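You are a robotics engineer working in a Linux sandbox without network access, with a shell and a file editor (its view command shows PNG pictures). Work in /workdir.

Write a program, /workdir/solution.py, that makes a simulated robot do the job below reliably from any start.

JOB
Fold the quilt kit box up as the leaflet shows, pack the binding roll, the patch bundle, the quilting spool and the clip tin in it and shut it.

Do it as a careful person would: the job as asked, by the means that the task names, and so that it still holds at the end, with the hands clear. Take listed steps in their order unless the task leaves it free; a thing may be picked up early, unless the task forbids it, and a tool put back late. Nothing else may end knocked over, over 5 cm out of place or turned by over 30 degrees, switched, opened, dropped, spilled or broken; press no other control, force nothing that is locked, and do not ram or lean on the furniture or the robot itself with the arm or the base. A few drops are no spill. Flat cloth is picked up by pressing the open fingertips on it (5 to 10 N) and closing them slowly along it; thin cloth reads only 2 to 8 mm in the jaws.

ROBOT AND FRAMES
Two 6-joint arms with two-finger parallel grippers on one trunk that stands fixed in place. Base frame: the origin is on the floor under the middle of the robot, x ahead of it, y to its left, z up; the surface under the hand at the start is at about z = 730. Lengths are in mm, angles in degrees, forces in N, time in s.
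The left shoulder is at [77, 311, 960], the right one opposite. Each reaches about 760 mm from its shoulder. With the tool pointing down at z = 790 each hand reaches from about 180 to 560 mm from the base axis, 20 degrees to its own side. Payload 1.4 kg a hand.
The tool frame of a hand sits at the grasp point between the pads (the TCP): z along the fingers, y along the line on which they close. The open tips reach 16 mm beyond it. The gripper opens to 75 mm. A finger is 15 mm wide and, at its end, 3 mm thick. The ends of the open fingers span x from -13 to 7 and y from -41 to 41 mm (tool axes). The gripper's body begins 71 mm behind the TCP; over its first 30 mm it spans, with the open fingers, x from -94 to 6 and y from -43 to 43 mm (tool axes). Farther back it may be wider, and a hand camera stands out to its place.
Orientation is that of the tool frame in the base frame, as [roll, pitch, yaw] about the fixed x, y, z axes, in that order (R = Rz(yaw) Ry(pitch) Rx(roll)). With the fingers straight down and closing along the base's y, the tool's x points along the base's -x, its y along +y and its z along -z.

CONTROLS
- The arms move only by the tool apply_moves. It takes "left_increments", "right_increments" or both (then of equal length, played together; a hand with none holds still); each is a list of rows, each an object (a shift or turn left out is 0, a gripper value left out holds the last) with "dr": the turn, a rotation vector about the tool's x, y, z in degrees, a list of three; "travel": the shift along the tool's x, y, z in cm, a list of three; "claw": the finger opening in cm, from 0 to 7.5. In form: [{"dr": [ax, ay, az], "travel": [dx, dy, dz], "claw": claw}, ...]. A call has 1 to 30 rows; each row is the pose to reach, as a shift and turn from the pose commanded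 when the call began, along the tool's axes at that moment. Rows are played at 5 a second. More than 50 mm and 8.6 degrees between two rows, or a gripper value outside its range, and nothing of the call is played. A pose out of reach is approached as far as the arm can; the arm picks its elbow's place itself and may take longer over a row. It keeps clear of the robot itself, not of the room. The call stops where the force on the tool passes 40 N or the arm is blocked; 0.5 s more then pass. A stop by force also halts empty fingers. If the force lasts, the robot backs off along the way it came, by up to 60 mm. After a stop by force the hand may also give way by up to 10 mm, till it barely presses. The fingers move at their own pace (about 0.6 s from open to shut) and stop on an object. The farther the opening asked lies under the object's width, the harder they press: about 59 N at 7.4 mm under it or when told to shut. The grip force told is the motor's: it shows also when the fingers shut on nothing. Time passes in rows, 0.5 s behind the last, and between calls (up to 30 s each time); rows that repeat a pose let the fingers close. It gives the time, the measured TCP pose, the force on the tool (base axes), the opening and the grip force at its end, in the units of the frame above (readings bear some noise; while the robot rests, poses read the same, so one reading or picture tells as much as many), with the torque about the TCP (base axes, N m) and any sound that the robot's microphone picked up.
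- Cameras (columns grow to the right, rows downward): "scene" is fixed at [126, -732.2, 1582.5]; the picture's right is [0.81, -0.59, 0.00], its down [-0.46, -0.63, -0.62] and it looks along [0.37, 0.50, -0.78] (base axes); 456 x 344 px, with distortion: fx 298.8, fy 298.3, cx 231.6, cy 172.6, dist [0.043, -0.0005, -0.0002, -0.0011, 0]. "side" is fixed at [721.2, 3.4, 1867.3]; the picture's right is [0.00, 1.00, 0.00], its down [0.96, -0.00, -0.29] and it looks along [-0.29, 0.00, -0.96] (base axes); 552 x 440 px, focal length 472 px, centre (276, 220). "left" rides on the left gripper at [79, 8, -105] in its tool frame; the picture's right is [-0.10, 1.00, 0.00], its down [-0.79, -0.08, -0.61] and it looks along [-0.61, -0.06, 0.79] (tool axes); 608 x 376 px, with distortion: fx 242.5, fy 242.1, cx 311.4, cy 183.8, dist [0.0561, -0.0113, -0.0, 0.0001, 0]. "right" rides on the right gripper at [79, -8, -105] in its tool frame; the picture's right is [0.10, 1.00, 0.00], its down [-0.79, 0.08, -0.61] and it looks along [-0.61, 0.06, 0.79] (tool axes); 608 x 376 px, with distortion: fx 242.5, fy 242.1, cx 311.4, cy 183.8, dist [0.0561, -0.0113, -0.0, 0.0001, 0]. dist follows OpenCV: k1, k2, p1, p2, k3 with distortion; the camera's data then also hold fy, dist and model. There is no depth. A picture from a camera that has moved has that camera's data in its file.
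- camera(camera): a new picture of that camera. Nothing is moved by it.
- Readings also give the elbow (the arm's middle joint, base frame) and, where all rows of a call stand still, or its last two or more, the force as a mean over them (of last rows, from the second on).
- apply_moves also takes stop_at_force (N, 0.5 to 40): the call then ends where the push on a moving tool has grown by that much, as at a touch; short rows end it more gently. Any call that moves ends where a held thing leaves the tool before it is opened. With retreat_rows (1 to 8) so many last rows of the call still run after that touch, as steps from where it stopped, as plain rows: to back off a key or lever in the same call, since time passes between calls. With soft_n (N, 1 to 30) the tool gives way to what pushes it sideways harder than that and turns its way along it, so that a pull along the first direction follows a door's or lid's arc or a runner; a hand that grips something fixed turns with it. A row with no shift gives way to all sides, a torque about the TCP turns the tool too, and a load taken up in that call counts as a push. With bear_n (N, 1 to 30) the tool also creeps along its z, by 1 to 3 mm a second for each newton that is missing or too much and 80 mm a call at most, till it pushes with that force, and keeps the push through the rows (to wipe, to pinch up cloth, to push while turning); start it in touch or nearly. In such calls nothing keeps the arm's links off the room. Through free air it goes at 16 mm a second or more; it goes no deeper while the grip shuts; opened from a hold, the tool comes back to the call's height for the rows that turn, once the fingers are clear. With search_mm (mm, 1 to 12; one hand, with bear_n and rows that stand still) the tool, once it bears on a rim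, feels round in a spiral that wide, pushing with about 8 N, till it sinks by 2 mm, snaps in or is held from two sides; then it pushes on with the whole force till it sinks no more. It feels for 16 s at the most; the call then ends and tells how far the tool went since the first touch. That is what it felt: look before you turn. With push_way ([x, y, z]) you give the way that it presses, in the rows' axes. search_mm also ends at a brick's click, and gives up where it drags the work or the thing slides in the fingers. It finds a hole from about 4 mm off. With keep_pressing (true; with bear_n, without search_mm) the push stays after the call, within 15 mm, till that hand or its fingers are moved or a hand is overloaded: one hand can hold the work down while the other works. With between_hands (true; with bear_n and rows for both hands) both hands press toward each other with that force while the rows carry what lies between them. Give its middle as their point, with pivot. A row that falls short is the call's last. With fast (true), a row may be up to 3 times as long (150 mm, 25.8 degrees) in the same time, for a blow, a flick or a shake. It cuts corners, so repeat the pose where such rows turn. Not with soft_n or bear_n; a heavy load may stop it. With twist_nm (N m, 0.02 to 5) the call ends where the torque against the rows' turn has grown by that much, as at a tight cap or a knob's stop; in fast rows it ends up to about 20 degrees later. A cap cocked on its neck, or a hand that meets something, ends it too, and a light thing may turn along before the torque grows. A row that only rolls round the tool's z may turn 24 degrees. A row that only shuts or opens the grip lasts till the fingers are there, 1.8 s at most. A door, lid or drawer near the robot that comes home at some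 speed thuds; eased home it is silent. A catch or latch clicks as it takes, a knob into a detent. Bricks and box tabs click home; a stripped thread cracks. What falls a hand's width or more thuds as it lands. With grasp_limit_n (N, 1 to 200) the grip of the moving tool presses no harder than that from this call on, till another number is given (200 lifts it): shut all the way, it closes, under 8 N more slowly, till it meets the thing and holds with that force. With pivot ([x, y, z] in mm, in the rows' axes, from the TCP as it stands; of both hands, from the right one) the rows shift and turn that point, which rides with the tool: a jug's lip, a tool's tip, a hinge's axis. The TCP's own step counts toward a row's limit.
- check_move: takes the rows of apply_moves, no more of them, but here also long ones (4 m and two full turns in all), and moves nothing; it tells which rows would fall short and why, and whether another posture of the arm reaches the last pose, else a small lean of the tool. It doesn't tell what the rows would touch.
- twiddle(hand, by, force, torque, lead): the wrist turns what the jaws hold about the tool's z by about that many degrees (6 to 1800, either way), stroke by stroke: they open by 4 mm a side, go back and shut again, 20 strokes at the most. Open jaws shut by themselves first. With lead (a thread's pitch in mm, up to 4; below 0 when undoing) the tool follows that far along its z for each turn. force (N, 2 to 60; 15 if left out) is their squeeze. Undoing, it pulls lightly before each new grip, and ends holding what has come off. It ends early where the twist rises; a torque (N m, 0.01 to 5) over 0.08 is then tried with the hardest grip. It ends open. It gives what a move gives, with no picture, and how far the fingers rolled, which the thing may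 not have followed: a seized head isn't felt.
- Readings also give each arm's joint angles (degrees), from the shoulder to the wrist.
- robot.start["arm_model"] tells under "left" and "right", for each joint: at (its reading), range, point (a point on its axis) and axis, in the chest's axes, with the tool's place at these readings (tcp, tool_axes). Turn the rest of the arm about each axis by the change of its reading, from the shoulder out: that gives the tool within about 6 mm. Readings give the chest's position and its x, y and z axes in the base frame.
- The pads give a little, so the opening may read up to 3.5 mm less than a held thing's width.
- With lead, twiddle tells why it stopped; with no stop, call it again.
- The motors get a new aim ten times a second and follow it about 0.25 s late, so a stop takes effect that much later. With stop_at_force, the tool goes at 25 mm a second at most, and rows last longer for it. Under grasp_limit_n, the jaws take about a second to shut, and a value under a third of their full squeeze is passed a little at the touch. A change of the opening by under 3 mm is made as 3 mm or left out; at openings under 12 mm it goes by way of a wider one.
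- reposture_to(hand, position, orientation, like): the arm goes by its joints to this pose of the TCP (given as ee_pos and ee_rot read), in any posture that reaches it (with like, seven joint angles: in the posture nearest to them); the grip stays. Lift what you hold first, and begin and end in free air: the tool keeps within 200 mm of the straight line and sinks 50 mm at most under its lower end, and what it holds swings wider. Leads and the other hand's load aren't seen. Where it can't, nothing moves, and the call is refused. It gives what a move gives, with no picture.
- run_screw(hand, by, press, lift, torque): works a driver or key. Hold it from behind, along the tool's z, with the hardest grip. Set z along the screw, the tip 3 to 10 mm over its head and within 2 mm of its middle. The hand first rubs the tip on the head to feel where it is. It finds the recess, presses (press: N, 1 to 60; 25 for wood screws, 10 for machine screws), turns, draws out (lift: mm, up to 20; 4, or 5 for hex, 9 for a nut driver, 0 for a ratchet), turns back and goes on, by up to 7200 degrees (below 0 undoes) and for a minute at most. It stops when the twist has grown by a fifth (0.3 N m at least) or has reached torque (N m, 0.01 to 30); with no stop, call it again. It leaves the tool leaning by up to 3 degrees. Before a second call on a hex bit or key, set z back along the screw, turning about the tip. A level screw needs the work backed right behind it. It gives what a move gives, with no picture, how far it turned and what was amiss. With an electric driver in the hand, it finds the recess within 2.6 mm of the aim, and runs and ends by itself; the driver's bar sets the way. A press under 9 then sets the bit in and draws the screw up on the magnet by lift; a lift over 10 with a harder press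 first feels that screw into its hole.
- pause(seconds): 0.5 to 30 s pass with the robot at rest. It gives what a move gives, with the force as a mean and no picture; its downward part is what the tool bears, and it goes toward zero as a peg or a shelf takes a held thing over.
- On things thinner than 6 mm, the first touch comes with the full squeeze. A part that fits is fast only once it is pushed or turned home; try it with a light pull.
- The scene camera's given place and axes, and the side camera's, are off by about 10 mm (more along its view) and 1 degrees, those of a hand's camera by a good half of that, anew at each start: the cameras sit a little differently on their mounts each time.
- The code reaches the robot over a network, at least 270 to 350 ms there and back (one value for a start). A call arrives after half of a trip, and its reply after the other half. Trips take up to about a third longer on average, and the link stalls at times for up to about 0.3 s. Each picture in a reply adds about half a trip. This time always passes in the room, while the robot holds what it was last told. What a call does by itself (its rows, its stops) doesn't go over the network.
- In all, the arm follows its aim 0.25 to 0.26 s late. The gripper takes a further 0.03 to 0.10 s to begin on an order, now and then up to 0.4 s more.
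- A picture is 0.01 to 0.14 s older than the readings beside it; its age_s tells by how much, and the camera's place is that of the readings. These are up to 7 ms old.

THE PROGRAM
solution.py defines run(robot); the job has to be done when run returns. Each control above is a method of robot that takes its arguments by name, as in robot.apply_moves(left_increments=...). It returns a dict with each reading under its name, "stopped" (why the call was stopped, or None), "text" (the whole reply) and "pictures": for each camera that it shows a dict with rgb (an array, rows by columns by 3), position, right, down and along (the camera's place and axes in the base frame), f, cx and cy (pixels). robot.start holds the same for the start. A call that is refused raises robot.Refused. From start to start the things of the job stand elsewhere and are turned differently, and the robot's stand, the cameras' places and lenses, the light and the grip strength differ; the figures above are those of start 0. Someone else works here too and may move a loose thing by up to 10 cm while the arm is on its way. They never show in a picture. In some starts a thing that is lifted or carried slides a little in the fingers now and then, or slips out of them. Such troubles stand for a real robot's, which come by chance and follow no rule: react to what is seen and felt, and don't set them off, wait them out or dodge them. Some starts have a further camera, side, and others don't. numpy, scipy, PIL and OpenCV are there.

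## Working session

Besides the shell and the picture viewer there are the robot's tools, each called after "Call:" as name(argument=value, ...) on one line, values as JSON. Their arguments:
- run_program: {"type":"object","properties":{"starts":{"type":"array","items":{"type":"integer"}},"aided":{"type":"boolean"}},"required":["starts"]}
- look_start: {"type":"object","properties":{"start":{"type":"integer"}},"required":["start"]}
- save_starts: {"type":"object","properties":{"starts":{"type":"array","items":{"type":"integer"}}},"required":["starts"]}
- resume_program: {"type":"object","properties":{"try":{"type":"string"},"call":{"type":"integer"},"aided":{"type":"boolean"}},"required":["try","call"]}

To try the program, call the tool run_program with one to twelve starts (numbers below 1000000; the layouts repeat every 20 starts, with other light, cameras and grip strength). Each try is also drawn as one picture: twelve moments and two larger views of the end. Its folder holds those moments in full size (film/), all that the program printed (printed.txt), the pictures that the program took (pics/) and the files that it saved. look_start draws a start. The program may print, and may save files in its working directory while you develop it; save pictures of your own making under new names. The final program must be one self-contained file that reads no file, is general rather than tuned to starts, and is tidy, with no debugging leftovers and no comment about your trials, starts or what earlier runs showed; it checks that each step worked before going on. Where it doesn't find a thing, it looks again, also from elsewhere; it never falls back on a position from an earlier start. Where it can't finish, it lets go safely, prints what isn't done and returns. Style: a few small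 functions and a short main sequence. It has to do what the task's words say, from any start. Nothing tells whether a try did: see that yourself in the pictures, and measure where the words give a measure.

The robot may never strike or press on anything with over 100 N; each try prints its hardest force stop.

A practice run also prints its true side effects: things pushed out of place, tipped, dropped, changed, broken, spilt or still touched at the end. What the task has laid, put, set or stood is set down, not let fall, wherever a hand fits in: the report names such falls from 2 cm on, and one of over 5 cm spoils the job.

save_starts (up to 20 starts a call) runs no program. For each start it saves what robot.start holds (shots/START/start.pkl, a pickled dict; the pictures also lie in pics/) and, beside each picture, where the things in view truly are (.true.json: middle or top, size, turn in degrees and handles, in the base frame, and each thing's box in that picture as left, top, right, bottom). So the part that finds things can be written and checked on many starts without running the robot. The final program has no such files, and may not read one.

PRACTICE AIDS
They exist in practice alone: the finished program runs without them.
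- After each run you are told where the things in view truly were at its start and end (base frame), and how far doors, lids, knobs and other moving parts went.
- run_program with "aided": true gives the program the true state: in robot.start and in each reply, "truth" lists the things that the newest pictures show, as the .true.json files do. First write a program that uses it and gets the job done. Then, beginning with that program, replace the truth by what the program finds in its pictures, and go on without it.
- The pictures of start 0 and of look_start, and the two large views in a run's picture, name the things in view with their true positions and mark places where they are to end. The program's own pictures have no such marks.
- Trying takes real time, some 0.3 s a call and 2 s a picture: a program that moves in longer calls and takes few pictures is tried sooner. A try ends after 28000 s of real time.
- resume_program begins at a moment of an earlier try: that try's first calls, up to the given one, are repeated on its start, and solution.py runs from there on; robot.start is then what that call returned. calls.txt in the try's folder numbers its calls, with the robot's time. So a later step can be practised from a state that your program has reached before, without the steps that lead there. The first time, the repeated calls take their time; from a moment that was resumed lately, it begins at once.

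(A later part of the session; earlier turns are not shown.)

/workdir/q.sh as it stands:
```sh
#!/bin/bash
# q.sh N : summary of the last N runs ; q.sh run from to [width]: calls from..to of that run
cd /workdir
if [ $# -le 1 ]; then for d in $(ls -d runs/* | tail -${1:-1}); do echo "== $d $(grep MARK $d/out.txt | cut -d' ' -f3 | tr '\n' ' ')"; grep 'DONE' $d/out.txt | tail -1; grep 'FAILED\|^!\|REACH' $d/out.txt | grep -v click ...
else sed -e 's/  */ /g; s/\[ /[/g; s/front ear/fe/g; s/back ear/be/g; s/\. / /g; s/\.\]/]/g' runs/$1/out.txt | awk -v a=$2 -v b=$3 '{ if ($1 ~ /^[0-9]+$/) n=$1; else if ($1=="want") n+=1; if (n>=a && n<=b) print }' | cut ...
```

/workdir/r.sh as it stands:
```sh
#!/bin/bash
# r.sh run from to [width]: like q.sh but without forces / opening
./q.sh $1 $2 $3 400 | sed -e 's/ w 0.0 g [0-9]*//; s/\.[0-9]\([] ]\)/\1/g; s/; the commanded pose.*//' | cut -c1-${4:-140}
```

Call:
run_program(starts=[3,11,13,15,16,18,6,14], aided=true)

```text
start 3: the program ran to its end; ended at 1414 s after 719 calls; force stops 1, the hardest at 40 N; side effects: none; picture: runs/124_start3/film.png
truly, at the start (base frame, mm): quilt kit box middle [393.0, -210.0, 731.0], turned 141.0 degrees; binding roll middle [478.0, 269.0, 753.0], turned -133.0 degrees; quilt kit box inside top [392.0, -211.0, 733.0], turned 141.0 degrees; patch bundle middle [526.0, 138.0, 749.0], turned -129.0 degrees; quilting spool middle [449.0, 198.0, 755.0], turned -133.0 degrees; clip tin middle [557.0, 204.0, 747.0], turned -136.0 degrees; quilt kit box right side middle [301.0, -135.0, 731.0], turned to 0.0 degrees (shut 90.0, open 0.0); quilt kit box right front ear middle [371.0, -50.0, 731.0], turned to -0.0 degrees (shut 90.0, open 0.0); quilt kit box right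 back ear middle [232.0, -220.0, 731.0], turned to 0.0 degrees (shut 90.0, open 0.0); quilt kit box front wall middle [462.0, -125.0, 731.0], turned to -0.0 degrees (shut 90.0, open 0.0); quilt kit box wall top middle [480.0, -103.0, 731.0], turned to -0.0 degrees (shut 90.0, open 0.0); quilt kit box back wall middle [324.0, -295.0, 731.0], turned to -0.0 degrees (shut 90.0, open 0.0); quilt kit box inner wall middle [497.0, -82.0, 731.0], turned to -0.0 degrees (shut 90.0, open 0.0); quilt kit box right lid wing middle [172.0, -310.0, 731.0], turned to 0.0 degrees (shut 90.0, open 0.0); quilt kit box left side middle [485.0, -285.0, 731.0], turned to 0.0 degrees (shut 90.0, open 0.0); quilt kit box left front ear middle [554.0, -200.0, 731.0], turned to -0.0 degrees (shut 90.0, open 0.0)
truly, at the end (base frame, mm): quilt kit box middle [360.0, -118.0, 731.0], turned 178.0 degrees; binding roll middle [319.0, -155.0, 748.0], turned -170.0 degrees; quilt kit box inside top [360.0, -120.0, 733.0], turned 178.0 degrees; patch bundle middle [397.0, -89.0, 744.0], turned 89.0 degrees; quilting spool middle [390.0, -152.0, 750.0], turned -150.0 degrees; clip tin middle [320.0, -91.0, 742.0], turned 178.0 degrees; quilt kit box lid middle [360.0, -125.0, 779.0], turned to 93.9 degrees (shut 90.0, open 0.0); quilt kit box back wall middle [357.0, -203.0, 757.0], turned to 87.6 degrees (shut 90.0, open 0.0); quilt kit box left back ear middle [422.0, -201.0, 756.0], turned to 90.1 degrees (shut 90.0, open 0.0); quilt kit box right back ear middle [292.0, -197.0, 756.0], turned to 90.0 degrees (shut 90.0, open 0.0); quilt kit box left lid wing middle [449.0, -125.0, 760.0], turned to 90.0 degrees (shut 90.0, open 0.0); quilt kit box right lid wing middle [270.0, -119.0, 760.0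], turned to 89.3 degrees (shut 90.0, open 0.0); quilt kit box left side middle [453.0, -121.0, 757.0], turned to 90.6 degrees (shut 90.0, open 0.0); quilt kit box right side middle [266.0, -115.0, 757.0], turned to 90.2 degrees (shut 90.0, open 0.0); quilt kit box wall top middle [362.0, -37.0, 782.0], turned to 83.8 degrees (shut 90.0, open 0.0); quilt kit box lid flap middle [362.0, -45.0, 757.0], turned to 85.9 degrees (shut 90.0, open 0.0)
truly, parts that move: quilt kit box right side turns from 90 (shut) to 0 (open) degrees: 0 at the start, 0 to 149.7 on the way, 90.2 at the end; quilt kit box right front ear turns from 90 (shut) to 0 (open) degrees: -0 at the start, -35 to 169.9 on the way, 89.6 at the end; quilt kit box right back ear turns from 90 (shut) to 0 (open) degrees: 0 at the start, -35.5 to 170.9 on the way, 90 at the end; quilt kit box front wall turns from 90 (shut) to 0 (open) degrees: -0 at the start, -0.1 to 90.6 on the way, 89.5 at the end; quilt kit box wall top turns from 90 (shut) to 0 (open) degrees: -0 at the start, -0 to 89.6 on the way, 83.8 at the end; quilt kit box back wall turns from 90 (shut) to 0 (open) degrees: -0 at the start, -0.5 to 90.6 on the way, 87.6 at the end; quilt kit box inner wall turns from 90 (shut) to 0 (open) degrees: -0 at the start, -0 to 128.6 on the way, 95.3 at the end; quilt kit box right lid wing turns from 90 (shut) to 0 (open) degrees: 0 at the start, 0 to 151 on the way, 89.3 at the end

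start 11: the program ran to its end; ended at 1479 s after 779 calls; force stops 1, the hardest at 40 N; side effects: none; picture: runs/124_start11/film.png
truly, at the start (base frame, mm): quilt kit box middle [354.0, -296.0, 731.0], turned -174.0 degrees; binding roll middle [389.0, 32.0, 753.0], turned 100.0 degrees; quilt kit box inside top [354.0, -298.0, 733.0], turned -174.0 degrees; patch bundle middle [256.0, 74.0, 749.0], turned 104.0 degrees; quilting spool middle [350.0, 99.0, 755.0], turned 100.0 degrees; clip tin middle [290.0, 9.0, 747.0], turned 97.0 degrees; parts board middle [323.0, 53.0, 734.0], turned 100.0 degrees; quilt kit box front wall middle [342.0, -187.0, 731.0], turned to -0.0 degrees (shut 90.0, open 0.0); quilt kit box wall top middle [340.0, -159.0, 731.0], turned to -0.0 degrees (shut 90.0, open 0.0); quilt kit box inner wall middle [337.0, -131.0, 731.0], turned to -0.0 degrees (shut 90.0, open 0.0); quilt kit box right front ear middle [224.0, -198.0, 731.0], turned to -0.0 degrees (shut 90.0, open 0.0); quilt kit box left front ear middle [460.0, -174.0, 731.0], turned to -0.0 degrees (shut 90.0, open 0.0); quilt kit box right side middle [235.0, -308.0, 731.0], turned to 0.0 degrees (shut 90.0, open 0.0); quilt kit box left side middle [472.0, -284.0, 731.0], turned to 0.0 degrees (shut 90.0, open 0.0); quilt kit box back wall middle [365.0, -405.0, 731.0], turned to -0.0 degrees (shut 90.0, open 0.0); quilt kit box right back ear middle [247.0, -416.0, 731.0], turned to 0.0 degrees (shut 90.0, open 0.0)
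truly, at the end (base frame, mm): quilt kit box middle [362.0, -132.0, 731.0], turned 178.0 degrees; binding roll middle [319.0, -164.0, 748.0], turned 60.0 degrees; quilt kit box inside top [362.0, -134.0, 733.0], turned 178.0 degrees; patch bundle middle [401.0, -103.0, 744.0], turned 88.0 degrees; quilting spool middle [396.0, -169.0, 750.0], turned 75.0 degrees; clip tin middle [327.0, -104.0, 742.0], turned -2.0 degrees; quilt kit box lid middle [361.0, -139.0, 781.0], turned to 92.6 degrees (shut 90.0, open 0.0); quilt kit box back wall middle [358.0, -217.0, 757.0], turned to 87.8 degrees (shut 90.0, open 0.0); quilt kit box left back ear middle [424.0, -216.0, 757.0], turned to 89.4 degrees (shut 90.0, open 0.0); quilt kit box right back ear middle [293.0, -209.0, 757.0], turned to 91.5 degrees (shut 90.0, open 0.0); quilt kit box left lid wing middle [451.0, -139.0, 761.0], turned to 89.6 degrees (shut 90.0, open 0.0); quilt kit box right lid wing middle [272.0, -132.0, 761.0], turned to 89.6 degrees (shut 90.0, open 0.0); quilt kit box left side middle [455.0, -136.0, 757.0], turned to 89.3 degrees (shut 90.0, open 0.0); quilt kit box right side middle [268.0, -128.0, 757.0], turned to 89.6 degrees (shut 90.0, open 0.0); quilt kit box wall top middle [365.0, -51.0, 782.0], turned to 83.3 degrees (shut 90.0, open 0.0); quilt kit box lid flap middle [365.0, -59.0, 760.0], turned to 87.2 degrees (shut 90.0, open 0.0)
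truly, parts that move: quilt kit box front wall turns from 90 (shut) to 0 (open) degrees: -0 at the start, -0.2 to 90.6 on the way, 89.5 at the end; quilt kit box wall top turns from 90 (shut) to 0 (open) degrees: -0 at the start, -0.2 to 89.7 on the way, 83.3 at the end; quilt kit box inner wall turns from 90 (shut) to 0 (open) degrees: -0 at the start, -0 to 132.4 on the way, 95.8 at the end; quilt kit box right front ear turns from 90 (shut) to 0 (open) degrees: -0 at the start, -33.9 to 171.7 on the way, 89.6 at the end; quilt kit box left front ear turns from 90 (shut) to 0 (open) degrees: -0 at the start, -42.2 to 172 on the way, 89.6 at the end; quilt kit box right side turns from 90 (shut) to 0 (open) degrees: 0 at the start, 0 to 149.5 on the way, 89.6 at the end; quilt kit box left side turns from 90 (shut) to 0 (open) degrees: 0 at the start, 0 to 151.5 on the way, 89.3 at the end; quilt kit box back wall turns from 90 (shut) to 0 (open) degrees: -0 at the start, -0.5 to 90.5 on the way, 87.8 at the end

start 13: the program ran to its end; ended at 250 s after 116 calls; force stops 1, the hardest at 40 N; side effects: none; picture: runs/124_start13/film.png
truly, at the start (base frame, mm): quilt kit box middle [462.0, -176.0, 731.0], turned -170.0 degrees; binding roll middle [388.0, 179.0, 753.0], turned -98.0 degrees; quilt kit box inside top [462.0, -178.0, 733.0], turned -170.0 degrees; patch bundle middle [502.0, 98.0, 749.0], turned -94.0 degrees; quilting spool middle [405.0, 104.0, 755.0], turned -98.0 degrees; clip tin middle [490.0, 170.0, 747.0], turned -101.0 degrees; quilt kit box right front ear middle [326.0, -88.0, 731.0], turned to -0.0 degrees (shut 90.0, open 0.0); quilt kit box right side middle [345.0, -196.0, 731.0], turned to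 0.0 degrees (shut 90.0, open 0.0); quilt kit box front wall middle [443.0, -68.0, 731.0], turned to -0.0 degrees (shut 90.0, open 0.0); quilt kit box wall top middle [438.0, -40.0, 731.0], turned to -0.0 degrees (shut 90.0, open 0.0); quilt kit box inner wall middle [434.0, -13.0, 731.0], turned to -0.0 degrees (shut 90.0, open 0.0); quilt kit box right back ear middle [363.0, -303.0, 731.0], turned to 0.0 degrees (shut 90.0, open 0.0); quilt kit box back wall middle [480.0, -284.0, 731.0], turned to -0.0 degrees (shut 90.0, open 0.0); quilt kit box left front ear middle [560.0, -48.0, 731.0], turned to -0.0 degrees (shut 90.0, open 0.0); quilt kit box left side middle [579.0, -156.0, 731.0], turned to 0.0 degrees (shut 90.0, open 0.0); parts board middle [445.0, 138.0, 734.0], turned -98.0 degrees
truly, at the end (base frame, mm): quilt kit box middle [380.0, -222.0, 732.0], turned 179.0 degrees; binding roll middle [388.0, 179.0, 753.0], turned -98.0 degrees; quilt kit box inside top [380.0, -223.0, 733.0], turned 179.0 degrees; patch bundle middle [502.0, 98.0, 749.0], turned -94.0 degrees; quilting spool middle [405.0, 104.0, 755.0], turned -98.0 degrees; clip tin middle [490.0, 170.0, 747.0], turned -101.0 degrees; quilt kit box right side middle [286.0, -220.0, 757.0], turned to 89.2 degrees (shut 90.0, open 0.0); quilt kit box right front ear middle [279.0, -111.0, 756.0], turned to -17.0 degrees (shut 90.0, open 0.0); quilt kit box right back ear middle [276.0, -327.0, 756.0], turned to -17.3 degrees (shut 90.0, open 0.0); quilt kit box front wall middle [382.0, -112.0, 732.0], turned to 0.0 degrees (shut 90.0, open 0.0); quilt kit box back wall middle [378.0, -331.0, 732.0], turned to 0.0 degrees (shut 90.0, open 0.0); quilt kit box wall top middle [382.0, -84.0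, 732.0], turned to -0.0 degrees (shut 90.0, open 0.0); quilt kit box inner wall middle [383.0, -56.0, 732.0], turned to -0.0 degrees (shut 90.0, open 0.0); quilt kit box left side middle [499.0, -224.0, 732.0], turned to 0.6 degrees (shut 90.0, open 0.0); quilt kit box right lid wing middle [268.0, -436.0, 732.0], turned to 0.0 degrees (shut 90.0, open 0.0); quilt kit box left front ear middle [500.0, -114.0, 732.0], turned to 0.0 degrees (shut 90.0, open 0.0)
truly, parts that move: quilt kit box right front ear turns from 90 (shut) to 0 (open) degrees: -0 at the start, -33.7 to -0 on the way, -17 at the end; quilt kit box right side turns from 90 (shut) to 0 (open) degrees: 0 at the start, 0 to 149.4 on the way, 89.2 at the end; quilt kit box front wall turns from 90 (shut) to 0 (open) degrees: -0 at the start, -0 to 0.1 on the way, 0 at the end; quilt kit box wall top turns from 90 (shut) to 0 (open) degrees: -0 at the start, -0 to -0 on the way, -0 at the end; quilt kit box inner wall turns from 90 (shut) to 0 (open) degrees: -0 at the start, -0 to -0 on the way, -0 at the end; quilt kit box right back ear turns from 90 (shut) to 0 (open) degrees: 0 at the start, -34.2 to 0 on the way, -17.3 at the end; quilt kit box back wall turns from 90 (shut) to 0 (open) degrees: -0 at the start, -0 to 0.8 on the way, 0 at the end; quilt kit box left front ear turns from 90 (shut) to 0 (open) degrees: -0 at the start, -0 to -0 on the way, 0 at the end
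FAILED the box does not stay in sight

start 15: the program ran to its end; ended at 1440 s after 740 calls; force stops 0; side effects: none; picture: runs/124_start15/film.png
truly, at the start (base frame, mm): quilt kit box middle [430.0, -160.0, 731.0], turned 176.0 degrees; binding roll middle [426.0, 140.0, 753.0], turned -14.0 degrees; quilt kit box inside top [429.0, -161.0, 733.0], turned 176.0 degrees; patch bundle middle [519.0, 245.0, 749.0], turned -10.0 degrees; quilting spool middle [502.0, 149.0, 755.0], turned -14.0 degrees; clip tin middle [445.0, 241.0, 747.0], turned -17.0 degrees; quilt kit box right front ear middle [318.0, -42.0, 731.0], turned to -0.0 degrees (shut 90.0, open 0.0); quilt kit box right side middle [311.0, -152.0, 731.0], turned to 0.0 degrees (shut 90.0, open 0.0); quilt kit box front wall middle [437.0, -51.0, 731.0], turned to -0.0 degrees (shut 90.0, open 0.0); quilt kit box wall top middle [438.0, -22.0, 731.0], turned to -0.0 degrees (shut 90.0, open 0.0); quilt kit box inner wall middle [440.0, 5.0, 731.0], turned to -0.0 degrees (shut 90.0, open 0.0); quilt kit box right back ear middle [304.0, -261.0, 731.0], turned to 0.0 degrees (shut 90.0, open 0.0); quilt kit box back wall middle [423.0, -269.0, 731.0], turned to -0.0 degrees (shut 90.0, open 0.0); quilt kit box left front ear middle [555.0, -58.0, 731.0], turned to -0.0 degrees (shut 90.0, open 0.0); quilt kit box left side middle [548.0, -167.0, 731.0], turned to 0.0 degrees (shut 90.0, open 0.0); quilt kit box left back ear middle [541.0, -276.0, 731.0], turned to 0.0 degrees (shut 90.0, open 0.0)
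truly, at the end (base frame, mm): quilt kit box middle [372.0, -115.0, 731.0], turned 178.0 degrees; binding roll middle [331.0, -150.0, 748.0], turned -51.0 degrees; quilt kit box inside top [372.0, -116.0, 733.0], turned 178.0 degrees; patch bundle middle [408.0, -86.0, 744.0], turned -90.0 degrees; quilting spool middle [405.0, -147.0, 750.0], turned -39.0 degrees; clip tin middle [335.0, -89.0, 742.0], turned 179.0 degrees; quilt kit box lid middle [372.0, -122.0, 780.0], turned to 93.2 degrees (shut 90.0, open 0.0); quilt kit box back wall middle [370.0, -200.0, 757.0], turned to 87.5 degrees (shut 90.0, open 0.0); quilt kit box right back ear middle [304.0, -194.0, 757.0], turned to 89.7 degrees (shut 90.0, open 0.0); quilt kit box left back ear middle [435.0, -197.0, 757.0], turned to 89.7 degrees (shut 90.0, open 0.0); quilt kit box right lid wing middle [283.0, -116.0, 761.0], turned to 89.5 degrees (shut 90.0, open 0.0); quilt kit box left lid wing middle [461.0, -121.0, 761.0], turned to 89.9 degrees (shut 90.0, open 0.0); quilt kit box right side middle [278.0, -112.0, 757.0], turned to 89.7 degrees (shut 90.0, open 0.0); quilt kit box left side middle [466.0, -117.0, 757.0], turned to 89.6 degrees (shut 90.0, open 0.0); quilt kit box wall top middle [374.0, -34.0, 782.0], turned to 82.8 degrees (shut 90.0, open 0.0); quilt kit box lid flap middle [374.0, -42.0, 759.0], turned to 86.5 degrees (shut 90.0, open 0.0)
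truly, parts that move: quilt kit box right front ear turns from 90 (shut) to 0 (open) degrees: -0 at the start, -34.2 to 169.9 on the way, 89.6 at the end; quilt kit box right side turns from 90 (shut) to 0 (open) degrees: 0 at the start, 0 to 149.5 on the way, 89.7 at the end; quilt kit box front wall turns from 90 (shut) to 0 (open) degrees: -0 at the start, -0.1 to 90.6 on the way, 89.5 at the end; quilt kit box wall top turns from 90 (shut) to 0 (open) degrees: -0 at the start, -0.3 to 89.9 on the way, 82.8 at the end; quilt kit box inner wall turns from 90 (shut) to 0 (open) degrees: -0 at the start, -0 to 128.5 on the way, 96.3 at the end; quilt kit box right back ear turns from 90 (shut) to 0 (open) degrees: 0 at the start, -34.7 to 172 on the way, 89.7 at the end; quilt kit box back wall turns from 90 (shut) to 0 (open) degrees: -0 at the start, -0.8 to 90.6 on the way, 87.5 at the end; quilt kit box left front ear turns from 90 (shut) to 0 (open) degrees: -0 at the start, -40.5 to 172 on the way, 89.6 at the end

start 16: the program ran to its end; ended at 1442 s after 747 calls; force stops 2, the hardest at 40 N; side effects: none; picture: runs/124_start16/film.png
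truly, at the start (base frame, mm): quilt kit box middle [431.0, -170.0, 731.0], turned 176.0 degrees; binding roll middle [299.0, 189.0, 753.0], turned -90.0 degrees; quilt kit box inside top [431.0, -172.0, 733.0], turned 176.0 degrees; patch bundle middle [423.0, 125.0, 749.0], turned -86.0 degrees; quilting spool middle [326.0, 117.0, 755.0], turned -90.0 degrees; clip tin middle [401.0, 195.0, 747.0], turned -93.0 degrees; quilt kit box right front ear middle [321.0, -52.0, 731.0], turned to -0.0 degrees (shut 90.0, open 0.0); quilt kit box right side middle [313.0, -161.0, 731.0], turned to 0.0 degrees (shut 90.0, open 0.0); parts board middle [361.0, 157.0, 734.0], turned -90.0 degrees; quilt kit box front wall middle [439.0, -61.0, 731.0], turned to -0.0 degrees (shut 90.0, open 0.0); quilt kit box right back ear middle [305.0, -270.0, 731.0], turned to 0.0 degrees (shut 90.0, open 0.0); quilt kit box wall top middle [441.0, -33.0, 731.0], turned to -0.0 degrees (shut 90.0, open 0.0); quilt kit box inner wall middle [444.0, -5.0, 731.0], turned to -0.0 degrees (shut 90.0, open 0.0); quilt kit box back wall middle [423.0, -279.0, 731.0], turned to -0.0 degrees (shut 90.0, open 0.0); quilt kit box right lid wing middle [307.0, -378.0, 731.0], turned to 0.0 degrees (shut 90.0, open 0.0); quilt kit box left front ear middle [558.0, -69.0, 731.0], turned to -0.0 degrees (shut 90.0, open 0.0)
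truly, at the end (base frame, mm): quilt kit box middle [369.0, -114.0, 731.0], turned 178.0 degrees; binding roll middle [332.0, -146.0, 748.0], turned -121.0 degrees; quilt kit box inside top [369.0, -116.0, 733.0], turned 178.0 degrees; patch bundle middle [403.0, -86.0, 744.0], turned -91.0 degrees; quilting spool middle [404.0, -150.0, 750.0], turned -119.0 degrees; clip tin middle [332.0, -85.0, 742.0], turned 178.0 degrees; quilt kit box lid middle [369.0, -122.0, 781.0], turned to 92.9 degrees (shut 90.0, open 0.0); quilt kit box back wall middle [367.0, -200.0, 757.0], turned to 87.5 degrees (shut 90.0, open 0.0); quilt kit box right back ear middle [302.0, -193.0, 756.0], turned to 89.8 degrees (shut 90.0, open 0.0); quilt kit box left back ear middle [432.0, -197.0, 756.0], turned to 89.8 degrees (shut 90.0, open 0.0); quilt kit box right lid wing middle [280.0, -116.0, 761.0], turned to 90.2 degrees (shut 90.0, open 0.0); quilt kit box left lid wing middle [458.0, -121.0, 761.0], turned to 89.4 degrees (shut 90.0, open 0.0); quilt kit box right side middle [276.0, -111.0, 757.0], turned to 90.4 degrees (shut 90.0, open 0.0); quilt kit box left side middle [463.0, -118.0, 757.0], turned to 90.7 degrees (shut 90.0, open 0.0); quilt kit box wall top middle [372.0, -34.0, 782.0], turned to 82.7 degrees (shut 90.0, open 0.0); quilt kit box lid flap middle [372.0, -42.0, 760.0], turned to 86.8 degrees (shut 90.0, open 0.0)
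truly, parts that move: quilt kit box right front ear turns from 90 (shut) to 0 (open) degrees: -0 at the start, -31.5 to 169.6 on the way, 89.6 at the end; quilt kit box right side turns from 90 (shut) to 0 (open) degrees: 0 at the start, 0 to 148.9 on the way, 90.4 at the end; quilt kit box front wall turns from 90 (shut) to 0 (open) degrees: -0 at the start, -0.1 to 90.6 on the way, 89.5 at the end; quilt kit box right back ear turns from 90 (shut) to 0 (open) degrees: 0 at the start, -32 to 172 on the way, 89.8 at the end; quilt kit box wall top turns from 90 (shut) to 0 (open) degrees: -0 at the start, -0.3 to 89.5 on the way, 82.7 at the end; quilt kit box inner wall turns from 90 (shut) to 0 (open) degrees: -0 at the start, -0 to 127.4 on the way, 96.4 at the end; quilt kit box back wall turns from 90 (shut) to 0 (open) degrees: -0 at the start, -0.3 to 90.5 on the way, 87.5 at the end; quilt kit box right lid wing turns from 90 (shut) to 0 (open) degrees: 0 at the start, 0 to 151.1 on the way, 90.2 at the end

start 18: the program ran to its end; ended at 1456 s after 736 calls; force stops 0; side effects: none; picture: runs/124_start18/film.png
truly, at the start (base frame, mm): quilt kit box middle [443.0, -172.0, 731.0], turned 166.0 degrees; binding roll middle [469.0, 133.0, 753.0], turned 5.0 degrees; quilt kit box inside top [443.0, -173.0, 733.0], turned 166.0 degrees; patch bundle middle [522.0, 262.0, 749.0], turned 9.0 degrees; quilting spool middle [539.0, 166.0, 755.0], turned 5.0 degrees; clip tin middle [454.0, 234.0, 747.0], turned 2.0 degrees; quilt kit box right side middle [328.0, -142.0, 731.0], turned to 0.0 degrees (shut 90.0, open 0.0); quilt kit box right front ear middle [356.0, -36.0, 731.0], turned to -0.0 degrees (shut 90.0, open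 0.0); quilt kit box right back ear middle [302.0, -248.0, 731.0], turned to 0.0 degrees (shut 90.0, open 0.0); quilt kit box front wall middle [470.0, -66.0, 731.0], turned to -0.0 degrees (shut 90.0, open 0.0); quilt kit box wall top middle [478.0, -38.0, 731.0], turned to -0.0 degrees (shut 90.0, open 0.0); quilt kit box inner wall middle [484.0, -11.0, 731.0], turned to -0.0 degrees (shut 90.0, open 0.0); quilt kit box back wall middle [416.0, -278.0, 731.0], turned to -0.0 degrees (shut 90.0, open 0.0); parts board middle [496.0, 198.0, 734.0], turned 5.0 degrees; quilt kit box right lid wing middle [285.0, -355.0, 731.0], turned to 0.0 degrees (shut 90.0, open 0.0); quilt kit box left side middle [558.0, -201.0, 731.0], turned to 0.0 degrees (shut 90.0, open 0.0)
truly, at the end (base frame, mm): quilt kit box middle [378.0, -111.0, 731.0], turned 178.0 degrees; binding roll middle [342.0, -148.0, 748.0], turned -35.0 degrees; quilt kit box inside top [378.0, -113.0, 733.0], turned 178.0 degrees; patch bundle middle [415.0, -87.0, 744.0], turned -91.0 degrees; quilting spool middle [407.0, -145.0, 750.0], turned -31.0 degrees; clip tin middle [341.0, -85.0, 742.0], turned -3.0 degrees; quilt kit box lid middle [378.0, -118.0, 781.0], turned to 93.1 degrees (shut 90.0, open 0.0); quilt kit box back wall middle [375.0, -196.0, 757.0], turned to 87.5 degrees (shut 90.0, open 0.0); quilt kit box right back ear middle [309.0, -189.0, 756.0], turned to 89.9 degrees (shut 90.0, open 0.0); quilt kit box left back ear middle [440.0, -194.0, 756.0], turned to 89.9 degrees (shut 90.0, open 0.0); quilt kit box right lid wing middle [289.0, -111.0, 761.0], turned to 89.5 degrees (shut 90.0, open 0.0); quilt kit box left lid wing middle [467.0, -119.0, 761.0], turned to 89.4 degrees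 (shut 90.0, open 0.0); quilt kit box right side middle [285.0, -107.0, 757.0], turned to 90.1 degrees (shut 90.0, open 0.0); quilt kit box left side middle [472.0, -115.0, 757.0], turned to 90.1 degrees (shut 90.0, open 0.0); quilt kit box wall top middle [382.0, -30.0, 782.0], turned to 83.8 degrees (shut 90.0, open 0.0); quilt kit box lid flap middle [381.0, -38.0, 759.0], turned to 86.6 degrees (shut 90.0, open 0.0)
truly, parts that move: quilt kit box right side turns from 90 (shut) to 0 (open) degrees: 0 at the start, 0 to 148.7 on the way, 90.1 at the end; quilt kit box right front ear turns from 90 (shut) to 0 (open) degrees: -0 at the start, -30.5 to 169 on the way, 89.6 at the end; quilt kit box right back ear turns from 90 (shut) to 0 (open) degrees: 0 at the start, -31 to 170.9 on the way, 89.9 at the end; quilt kit box front wall turns from 90 (shut) to 0 (open) degrees: -0 at the start, -0.1 to 90.6 on the way, 89.5 at the end; quilt kit box wall top turns from 90 (shut) to 0 (open) degrees: -0 at the start, -0.3 to 89.9 on the way, 83.8 at the end; quilt kit box inner wall turns from 90 (shut) to 0 (open) degrees: -0 at the start, -0 to 127.9 on the way, 95.3 at the end; quilt kit box back wall turns from 90 (shut) to 0 (open) degrees: -0 at the start, -0.8 to 90.6 on the way, 87.5 at the end; quilt kit box right lid wing turns from 90 (shut) to 0 (open) degrees: 0 at the start, 0 to 150.9 on the way, 89.5 at the end

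start 6: the program ran to its end; ended at 649 s after 332 calls; force stops 0; side effects: kit box front is still touched; kit box inner is still touched; kit box roll is still touched; kit box left side is still touched; picture: runs/124_start6/film.png
truly, at the start (base frame, mm): quilt kit box middle [449.0, -127.0, 731.0], turned 148.0 degrees; binding roll middle [439.0, 269.0, 753.0], turned 160.0 degrees; quilt kit box inside top [448.0, -129.0, 733.0], turned 148.0 degrees; patch bundle middle [336.0, 175.0, 749.0], turned 164.0 degrees; quilting spool middle [362.0, 269.0, 755.0], turned 160.0 degrees; clip tin middle [409.0, 171.0, 747.0], turned 157.0 degrees; parts board middle [387.0, 222.0, 734.0], turned 160.0 degrees; quilt kit box right side middle [348.0, -64.0, 731.0], turned to 0.0 degrees (shut 90.0, open 0.0); quilt kit box right back ear middle [291.0, -156.0, 731.0], turned to 0.0 degrees (shut 90.0, open 0.0); quilt kit box right front ear middle [407.0, 29.0, 731.0], turned to -0.0 degrees (shut 90.0, open 0.0); quilt kit box right lid wing middle [241.0, -252.0, 731.0], turned to 0.0 degrees (shut 90.0, open 0.0); quilt kit box back wall middle [390.0, -220.0, 731.0], turned to -0.0 degrees (shut 90.0, open 0.0); quilt kit box front wall middle [507.0, -35.0, 731.0], turned to -0.0 degrees (shut 90.0, open 0.0); quilt kit box wall top middle [522.0, -11.0, 731.0], turned to -0.0 degrees (shut 90.0, open 0.0); quilt kit box lid middle [335.0, -308.0, 731.0], turned to 0.0 degrees (shut 90.0, open 0.0); quilt kit box inner wall middle [537.0, 13.0, 731.0], turned to -0.0 degrees (shut 90.0, open 0.0)
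truly, at the end (base frame, mm): quilt kit box middle [399.0, -227.0, 733.0], turned 179.0 degrees; binding roll middle [439.0, 269.0, 753.0], turned 160.0 degrees; quilt kit box inside top [399.0, -229.0, 735.0], turned 179.0 degrees; patch bundle middle [336.0, 175.0, 749.0], turned 164.0 degrees; quilting spool middle [362.0, 269.0, 755.0], turned 160.0 degrees; clip tin middle [409.0, 171.0, 747.0], turned 157.0 degrees; quilt kit box front wall middle [399.0, -143.0, 759.0], turned to 90.6 degrees (shut 90.0, open 0.0); quilt kit box inner wall middle [399.0, -149.0, 762.0], turned to 121.9 degrees (shut 90.0, open 0.0); quilt kit box wall top middle [399.0, -146.0, 785.0], turned to 57.5 degrees (shut 90.0, open 0.0); quilt kit box right front ear middle [335.0, -145.0, 757.0], turned to 89.9 degrees (shut 90.0, open 0.0); quilt kit box left front ear middle [518.0, -126.0, 756.0], turned to -43.0 degrees (shut 90.0, open 0.0); quilt kit box right side middle [305.0, -226.0, 757.0], turned to 90.7 degrees (shut 90.0, open 0.0); quilt kit box left side middle [497.0, -228.0, 760.0], turned to 76.7 degrees (shut 90.0, open 0.0); quilt kit box right back ear middle [330.0, -316.0, 757.0], turned to 70.8 degrees (shut 90.0, open 0.0); quilt kit box left back ear middle [471.0, -319.0, 765.0], turned to 68.3 degrees (shut 90.0, open 0.0); quilt kit box back wall middle [397.0, -336.0, 734.0], turned to 0.4 degrees (shut 90.0, open 0.0)
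truly, parts that move: quilt kit box right side turns from 90 (shut) to 0 (open) degrees: 0 at the start, 0 to 149.3 on the way, 90.7 at the end; quilt kit box right back ear turns from 90 (shut) to 0 (open) degrees: 0 at the start, -33.5 to 139.3 on the way, 70.8 at the end; quilt kit box right front ear turns from 90 (shut) to 0 (open) degrees: -0 at the start, -33 to 167 on the way, 89.9 at the end; quilt kit box right lid wing turns from 90 (shut) to 0 (open) degrees: 0 at the start, 0 to 0.1 on the way, 0.1 at the end; quilt kit box back wall turns from 90 (shut) to 0 (open) degrees: -0 at the start, -1.3 to 1.2 on the way, 0.4 at the end; quilt kit box front wall turns from 90 (shut) to 0 (open) degrees: -0 at the start, -0.1 to 90.7 on the way, 90.6 at the end; quilt kit box wall top turns from 90 (shut) to 0 (open) degrees: -0 at the start, -0 to 57.5 on the way, 57.5 at the end; quilt kit box lid turns from 90 (shut) to 0 (open) degrees: 0 at the start, -0.1 to 0.3 on the way, -0.1 at the end
FAILED the box gives way under the finger

start 14: the program ran to its end; ended at 1565 s after 774 calls; force stops 1, the hardest at 40 N; side effects: none; picture: runs/124_start14/film.png
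truly, at the start (base frame, mm): quilt kit box middle [467.0, -165.0, 731.0], turned 171.0 degrees; binding roll middle [611.0, 184.0, 753.0], turned 73.0 degrees; quilt kit box inside top [467.0, -167.0, 733.0], turned 171.0 degrees; patch bundle middle [511.0, 281.0, 749.0], turned 77.0 degrees; quilting spool middle [606.0, 261.0, 755.0], turned 73.0 degrees; clip tin middle [512.0, 208.0, 747.0], turned 70.0 degrees; quilt kit box right side middle [350.0, -147.0, 731.0], turned to 0.0 degrees (shut 90.0, open 0.0); quilt kit box right front ear middle [367.0, -39.0, 731.0], turned to -0.0 degrees (shut 90.0, open 0.0); quilt kit box right back ear middle [333.0, -255.0, 731.0], turned to 0.0 degrees (shut 90.0, open 0.0); quilt kit box front wall middle [484.0, -57.0, 731.0], turned to -0.0 degrees (shut 90.0, open 0.0); quilt kit box wall top middle [488.0, -29.0, 731.0], turned to -0.0 degrees (shut 90.0, open 0.0); quilt kit box back wall middle [450.0, -273.0, 731.0], turned to -0.0 degrees (shut 90.0, open 0.0); quilt kit box inner wall middle [493.0, -2.0, 731.0], turned to -0.0 degrees (shut 90.0, open 0.0); quilt kit box right lid wing middle [327.0, -363.0, 731.0], turned to 0.0 degrees (shut 90.0, open 0.0); quilt kit box left side middle [584.0, -184.0, 731.0], turned to 0.0 degrees (shut 90.0, open 0.0); quilt kit box lid middle [434.0, -376.0, 731.0], turned to 0.0 degrees (shut 90.0, open 0.0)
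truly, at the end (base frame, mm): quilt kit box middle [365.0, -111.0, 731.0], turned 179.0 degrees; binding roll middle [325.0, -143.0, 748.0], turned 23.0 degrees; quilt kit box inside top [365.0, -113.0, 733.0], turned 179.0 degrees; patch bundle middle [403.0, -81.0, 744.0], turned -90.0 degrees; quilting spool middle [402.0, -149.0, 750.0], turned 34.0 degrees; clip tin middle [326.0, -84.0, 742.0], turned -2.0 degrees; quilt kit box lid middle [365.0, -118.0, 780.0], turned to 93.4 degrees (shut 90.0, open 0.0); quilt kit box back wall middle [364.0, -196.0, 757.0], turned to 87.6 degrees (shut 90.0, open 0.0); quilt kit box right back ear middle [298.0, -190.0, 756.0], turned to 89.9 degrees (shut 90.0, open 0.0); quilt kit box left back ear middle [429.0, -193.0, 756.0], turned to 90.0 degrees (shut 90.0, open 0.0); quilt kit box right lid wing middle [276.0, -113.0, 761.0], turned to 89.5 degrees (shut 90.0, open 0.0); quilt kit box left lid wing middle [454.0, -117.0, 761.0], turned to 90.0 degrees (shut 90.0, open 0.0); quilt kit box right side middle [272.0, -109.0, 757.0], turned to 90.1 degrees (shut 90.0, open 0.0); quilt kit box left side middle [458.0, -113.0, 757.0], turned to 91.1 degrees (shut 90.0, open 0.0); quilt kit box wall top middle [367.0, -30.0, 782.0], turned to 83.1 degrees (shut 90.0, open 0.0); quilt kit box lid flap middle [367.0, -38.0, 758.0], turned to 86.3 degrees (shut 90.0, open 0.0)
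truly, parts that move: quilt kit box right side turns from 90 (shut) to 0 (open) degrees: 0 at the start, 0 to 148.6 on the way, 90.1 at the end; quilt kit box right front ear turns from 90 (shut) to 0 (open) degrees: -0 at the start, -29.8 to 170.2 on the way, 89.6 at the end; quilt kit box right back ear turns from 90 (shut) to 0 (open) degrees: 0 at the start, -30.3 to 172 on the way, 89.9 at the end; quilt kit box front wall turns from 90 (shut) to 0 (open) degrees: -0 at the start, -0.1 to 90.6 on the way, 89.5 at the end; quilt kit box wall top turns from 90 (shut) to 0 (open) degrees: -0 at the start, -0.3 to 89.7 on the way, 83.1 at the end; quilt kit box back wall turns from 90 (shut) to 0 (open) degrees: -0 at the start, -0.8 to 90.5 on the way, 87.6 at the end; quilt kit box inner wall turns from 90 (shut) to 0 (open) degrees: -0 at the start, -0 to 127.4 on the way, 96 at the end; quilt kit box right lid wing turns from 90 (shut) to 0 (open) degrees: 0 at the start, 0 to 150.4 on the way, 89.5 at the end
```

```bash
cd /workdir; ./q.sh 124_start13 85 116 170; echo; n=$(grep 'MARK 2' runs/124_start6/out.txt | cut -d' ' -f3); ./r.sh 124_start6 $((n-32)) $((n+1)) 150
```

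```text
86 done r [-85.3 -18.4 78.1] F [-1 -1 -2] w 35.9 g 0 d [-1.8 -2.3 -0.9] 
scores [6 0 0]
89 look r 0 0 [367.6 -223.7 -0.7] moved [-0.4 -3.7 -0.7] d [-1.3 1.4 -0.2] 
scores [189 89 181]
92 look r 183 0 [366.8 -221.4 -0.6] moved [-1.2 -1.4 -0.6] d [-0.5 -0.9 -0.3] 
short of [] [87]
95 look r 5 0 [367.8 -223.3 -0.8] moved [1 -2 -0.2] d [-1.5 1 -0.1] 
98 look r 183 0 [366.9 -222.5 -0.7] moved [0.1 -1.1 -0.2] d [-0.6 0.2 -0.2] 
101 look r 4 0 [368.1 -223.2 -0.8] moved [1.2 -0.7 -0.1] d [-1.8 0.9 -0.1] 
104 look r 187 0 [367.3 -222.6 -0.7] moved [0.4 -0 -0 ] d [-1 0.2 -0.2] 
107 look r 1 0 [367.8 -223.3 -0.8] moved [0.5 -0.7 -0 ] d [-1.6 1 -0.1] 
110 look r 185 0 [367.3 -222.5 -0.7] moved [0.1 0 0 ] d [-1.1 0.2 -0.2] 
113 look r 2 0 [367.9 -223.5 -0.8] moved [0.5 -0.9 -0 ] d [-1.6 1.2 -0.1] 
116 look r 177 0 [367.3 -222.8 -0.7] moved [-0 -0.2 -0 ] d [-1.1 0.5 -0.2] 
FAILED the box does not stay in sight

244 fe+ l [67 57 16] F [-8 10 2] d [7 4 -0] 
245 fe+ l [87 46 18] F [-12 12 2] d [8 4 -0] 
246 up l [54 118 81] F [-1 -0 -4] d [7 4 -0] 
scores [49 14 41 51 40]
251 look r 55 2 [382 -217 0 ] moved [3 1 0] d [3 3 -0] inner=33(29) side-=90(87) fe-=79(86) be-=62(71) side+=92(86)
short of ['fe+'] [79, -26]
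257 straddle r [43 -44 8] F [4 1 18] w 54 g 0 d [4 3 -0] 
slant 23
264 fe+ l [90 132 10] F [10 -7 -4] fe+=-28 d [4 3 -0] 
265 fe+ l [65 120 13] F [9 -7 -3] d [4 3 -0] 
266 fe+ l [47 101 18] F [1 -0 -5] d [4 3 -0] 
267 fe+ l [52 71 33] F [-8 9 2] d [4 3 -0] 
268 fe+ l [68 52 26] F [-9 10 2] d [4 3 -0] 
269 fe+ l [89 40 27] F [-11 11 2] d [4 3 -0] 
270 up l [53 121 75] F [0 -0 -4] d [4 3 -0] 
scores [50 21 42]
275 look r 46 1 [381 -218 0] moved [-0 -0 0] d [4 4 -0] inner=33(29) side-=90(87) fe-=78(86) be-=62(71) side+=92(85) fe+=79(-28)
short of [] [79]
DONE fold_ears inner=29 side-=87 fear-=86 bear-=71 side+=85 fear+=-28 bear+=68
MARK 2 276
```

```bash
cd /workdir && ./r.sh 124_start6 214 246 120; python3 - <<'E'
import cv2,numpy as np
ims=[cv2.resize(cv2.imread(f'runs/{p}.jpg'),(760,470)) for p in('124_start13/v089','124_start13/v095','124_start6/v251','124_start6/v275')]
cv2.imwrite('m.jpg',np.vstack([np.hstack(ims[:2]),np.hstack(ims[2:])]))
E
ls runs/124_start13/pics | tail -14 | tr '\n' ' '
```

```text
217 straddle r [-44 -45 5] F [-5 -1 26] w 54 g 0 d [6 4 -0] 
slant 20
221 fe- l [-94 126 18] F [-6 4 2] fe-=17 d [6 4 -0] 
222 fe- l [-73 120 21] F [-4 5 2] fe-=38 d [6 4 -0] 
223 fe- l [-58 104 27] F [-5 7 1] fe-=64 d [6 4 -0] 
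224 fe- l [-52 80 27] F [-5 8 2] side-=88 fe-=99 d [6 4 -0] 
225 fe- l [-61 57 20 ] F [-5 8 3] side-=87 fe-=134 d [6 4 -0] 
226 fe- l [-79 45 20] F [-3 8 2] fe-=167 d [6 4 -0] 
227 up l [-48 117 83] F [-1 -0 -4] fe-=86 d [6 4 -0] 
233 straddle r [45 -43 8] F [5 -1 18] w 54 g 0 d [8 4 -0] 
slant 23
240 fe+ l [88 134 12] F [6 -3 -2] side+=86 fe+=-26 d [7 4 -0] 
241 fe+ l [64 125 13] F [9 -8 -3] d [7 4 -0] 
242 fe+ l [48 102 21] F [2 -1 -3] d [7 4 -0] 
243 fe+ l [50 77 19] F [-7 10 2] d [7 4 -0] 
244 fe+ l [67 57 16] F [-8 10 2] d [7 4 -0] 
245 fe+ l [87 46 18] F [-12 12 2] d [8 4 -0] 
246 up l [54 118 81] F [-1 -0 -4] d [7 4 -0] 
scores [49 14 41 51 40]
124_right.json 124_right.png 128_right.json 128_right.png 131_right.json 131_right.png 135_right.json 135_right.png 138_right.json 138_right.png 142_right.json 142_right.png 145_right.json 145_right.png 
```

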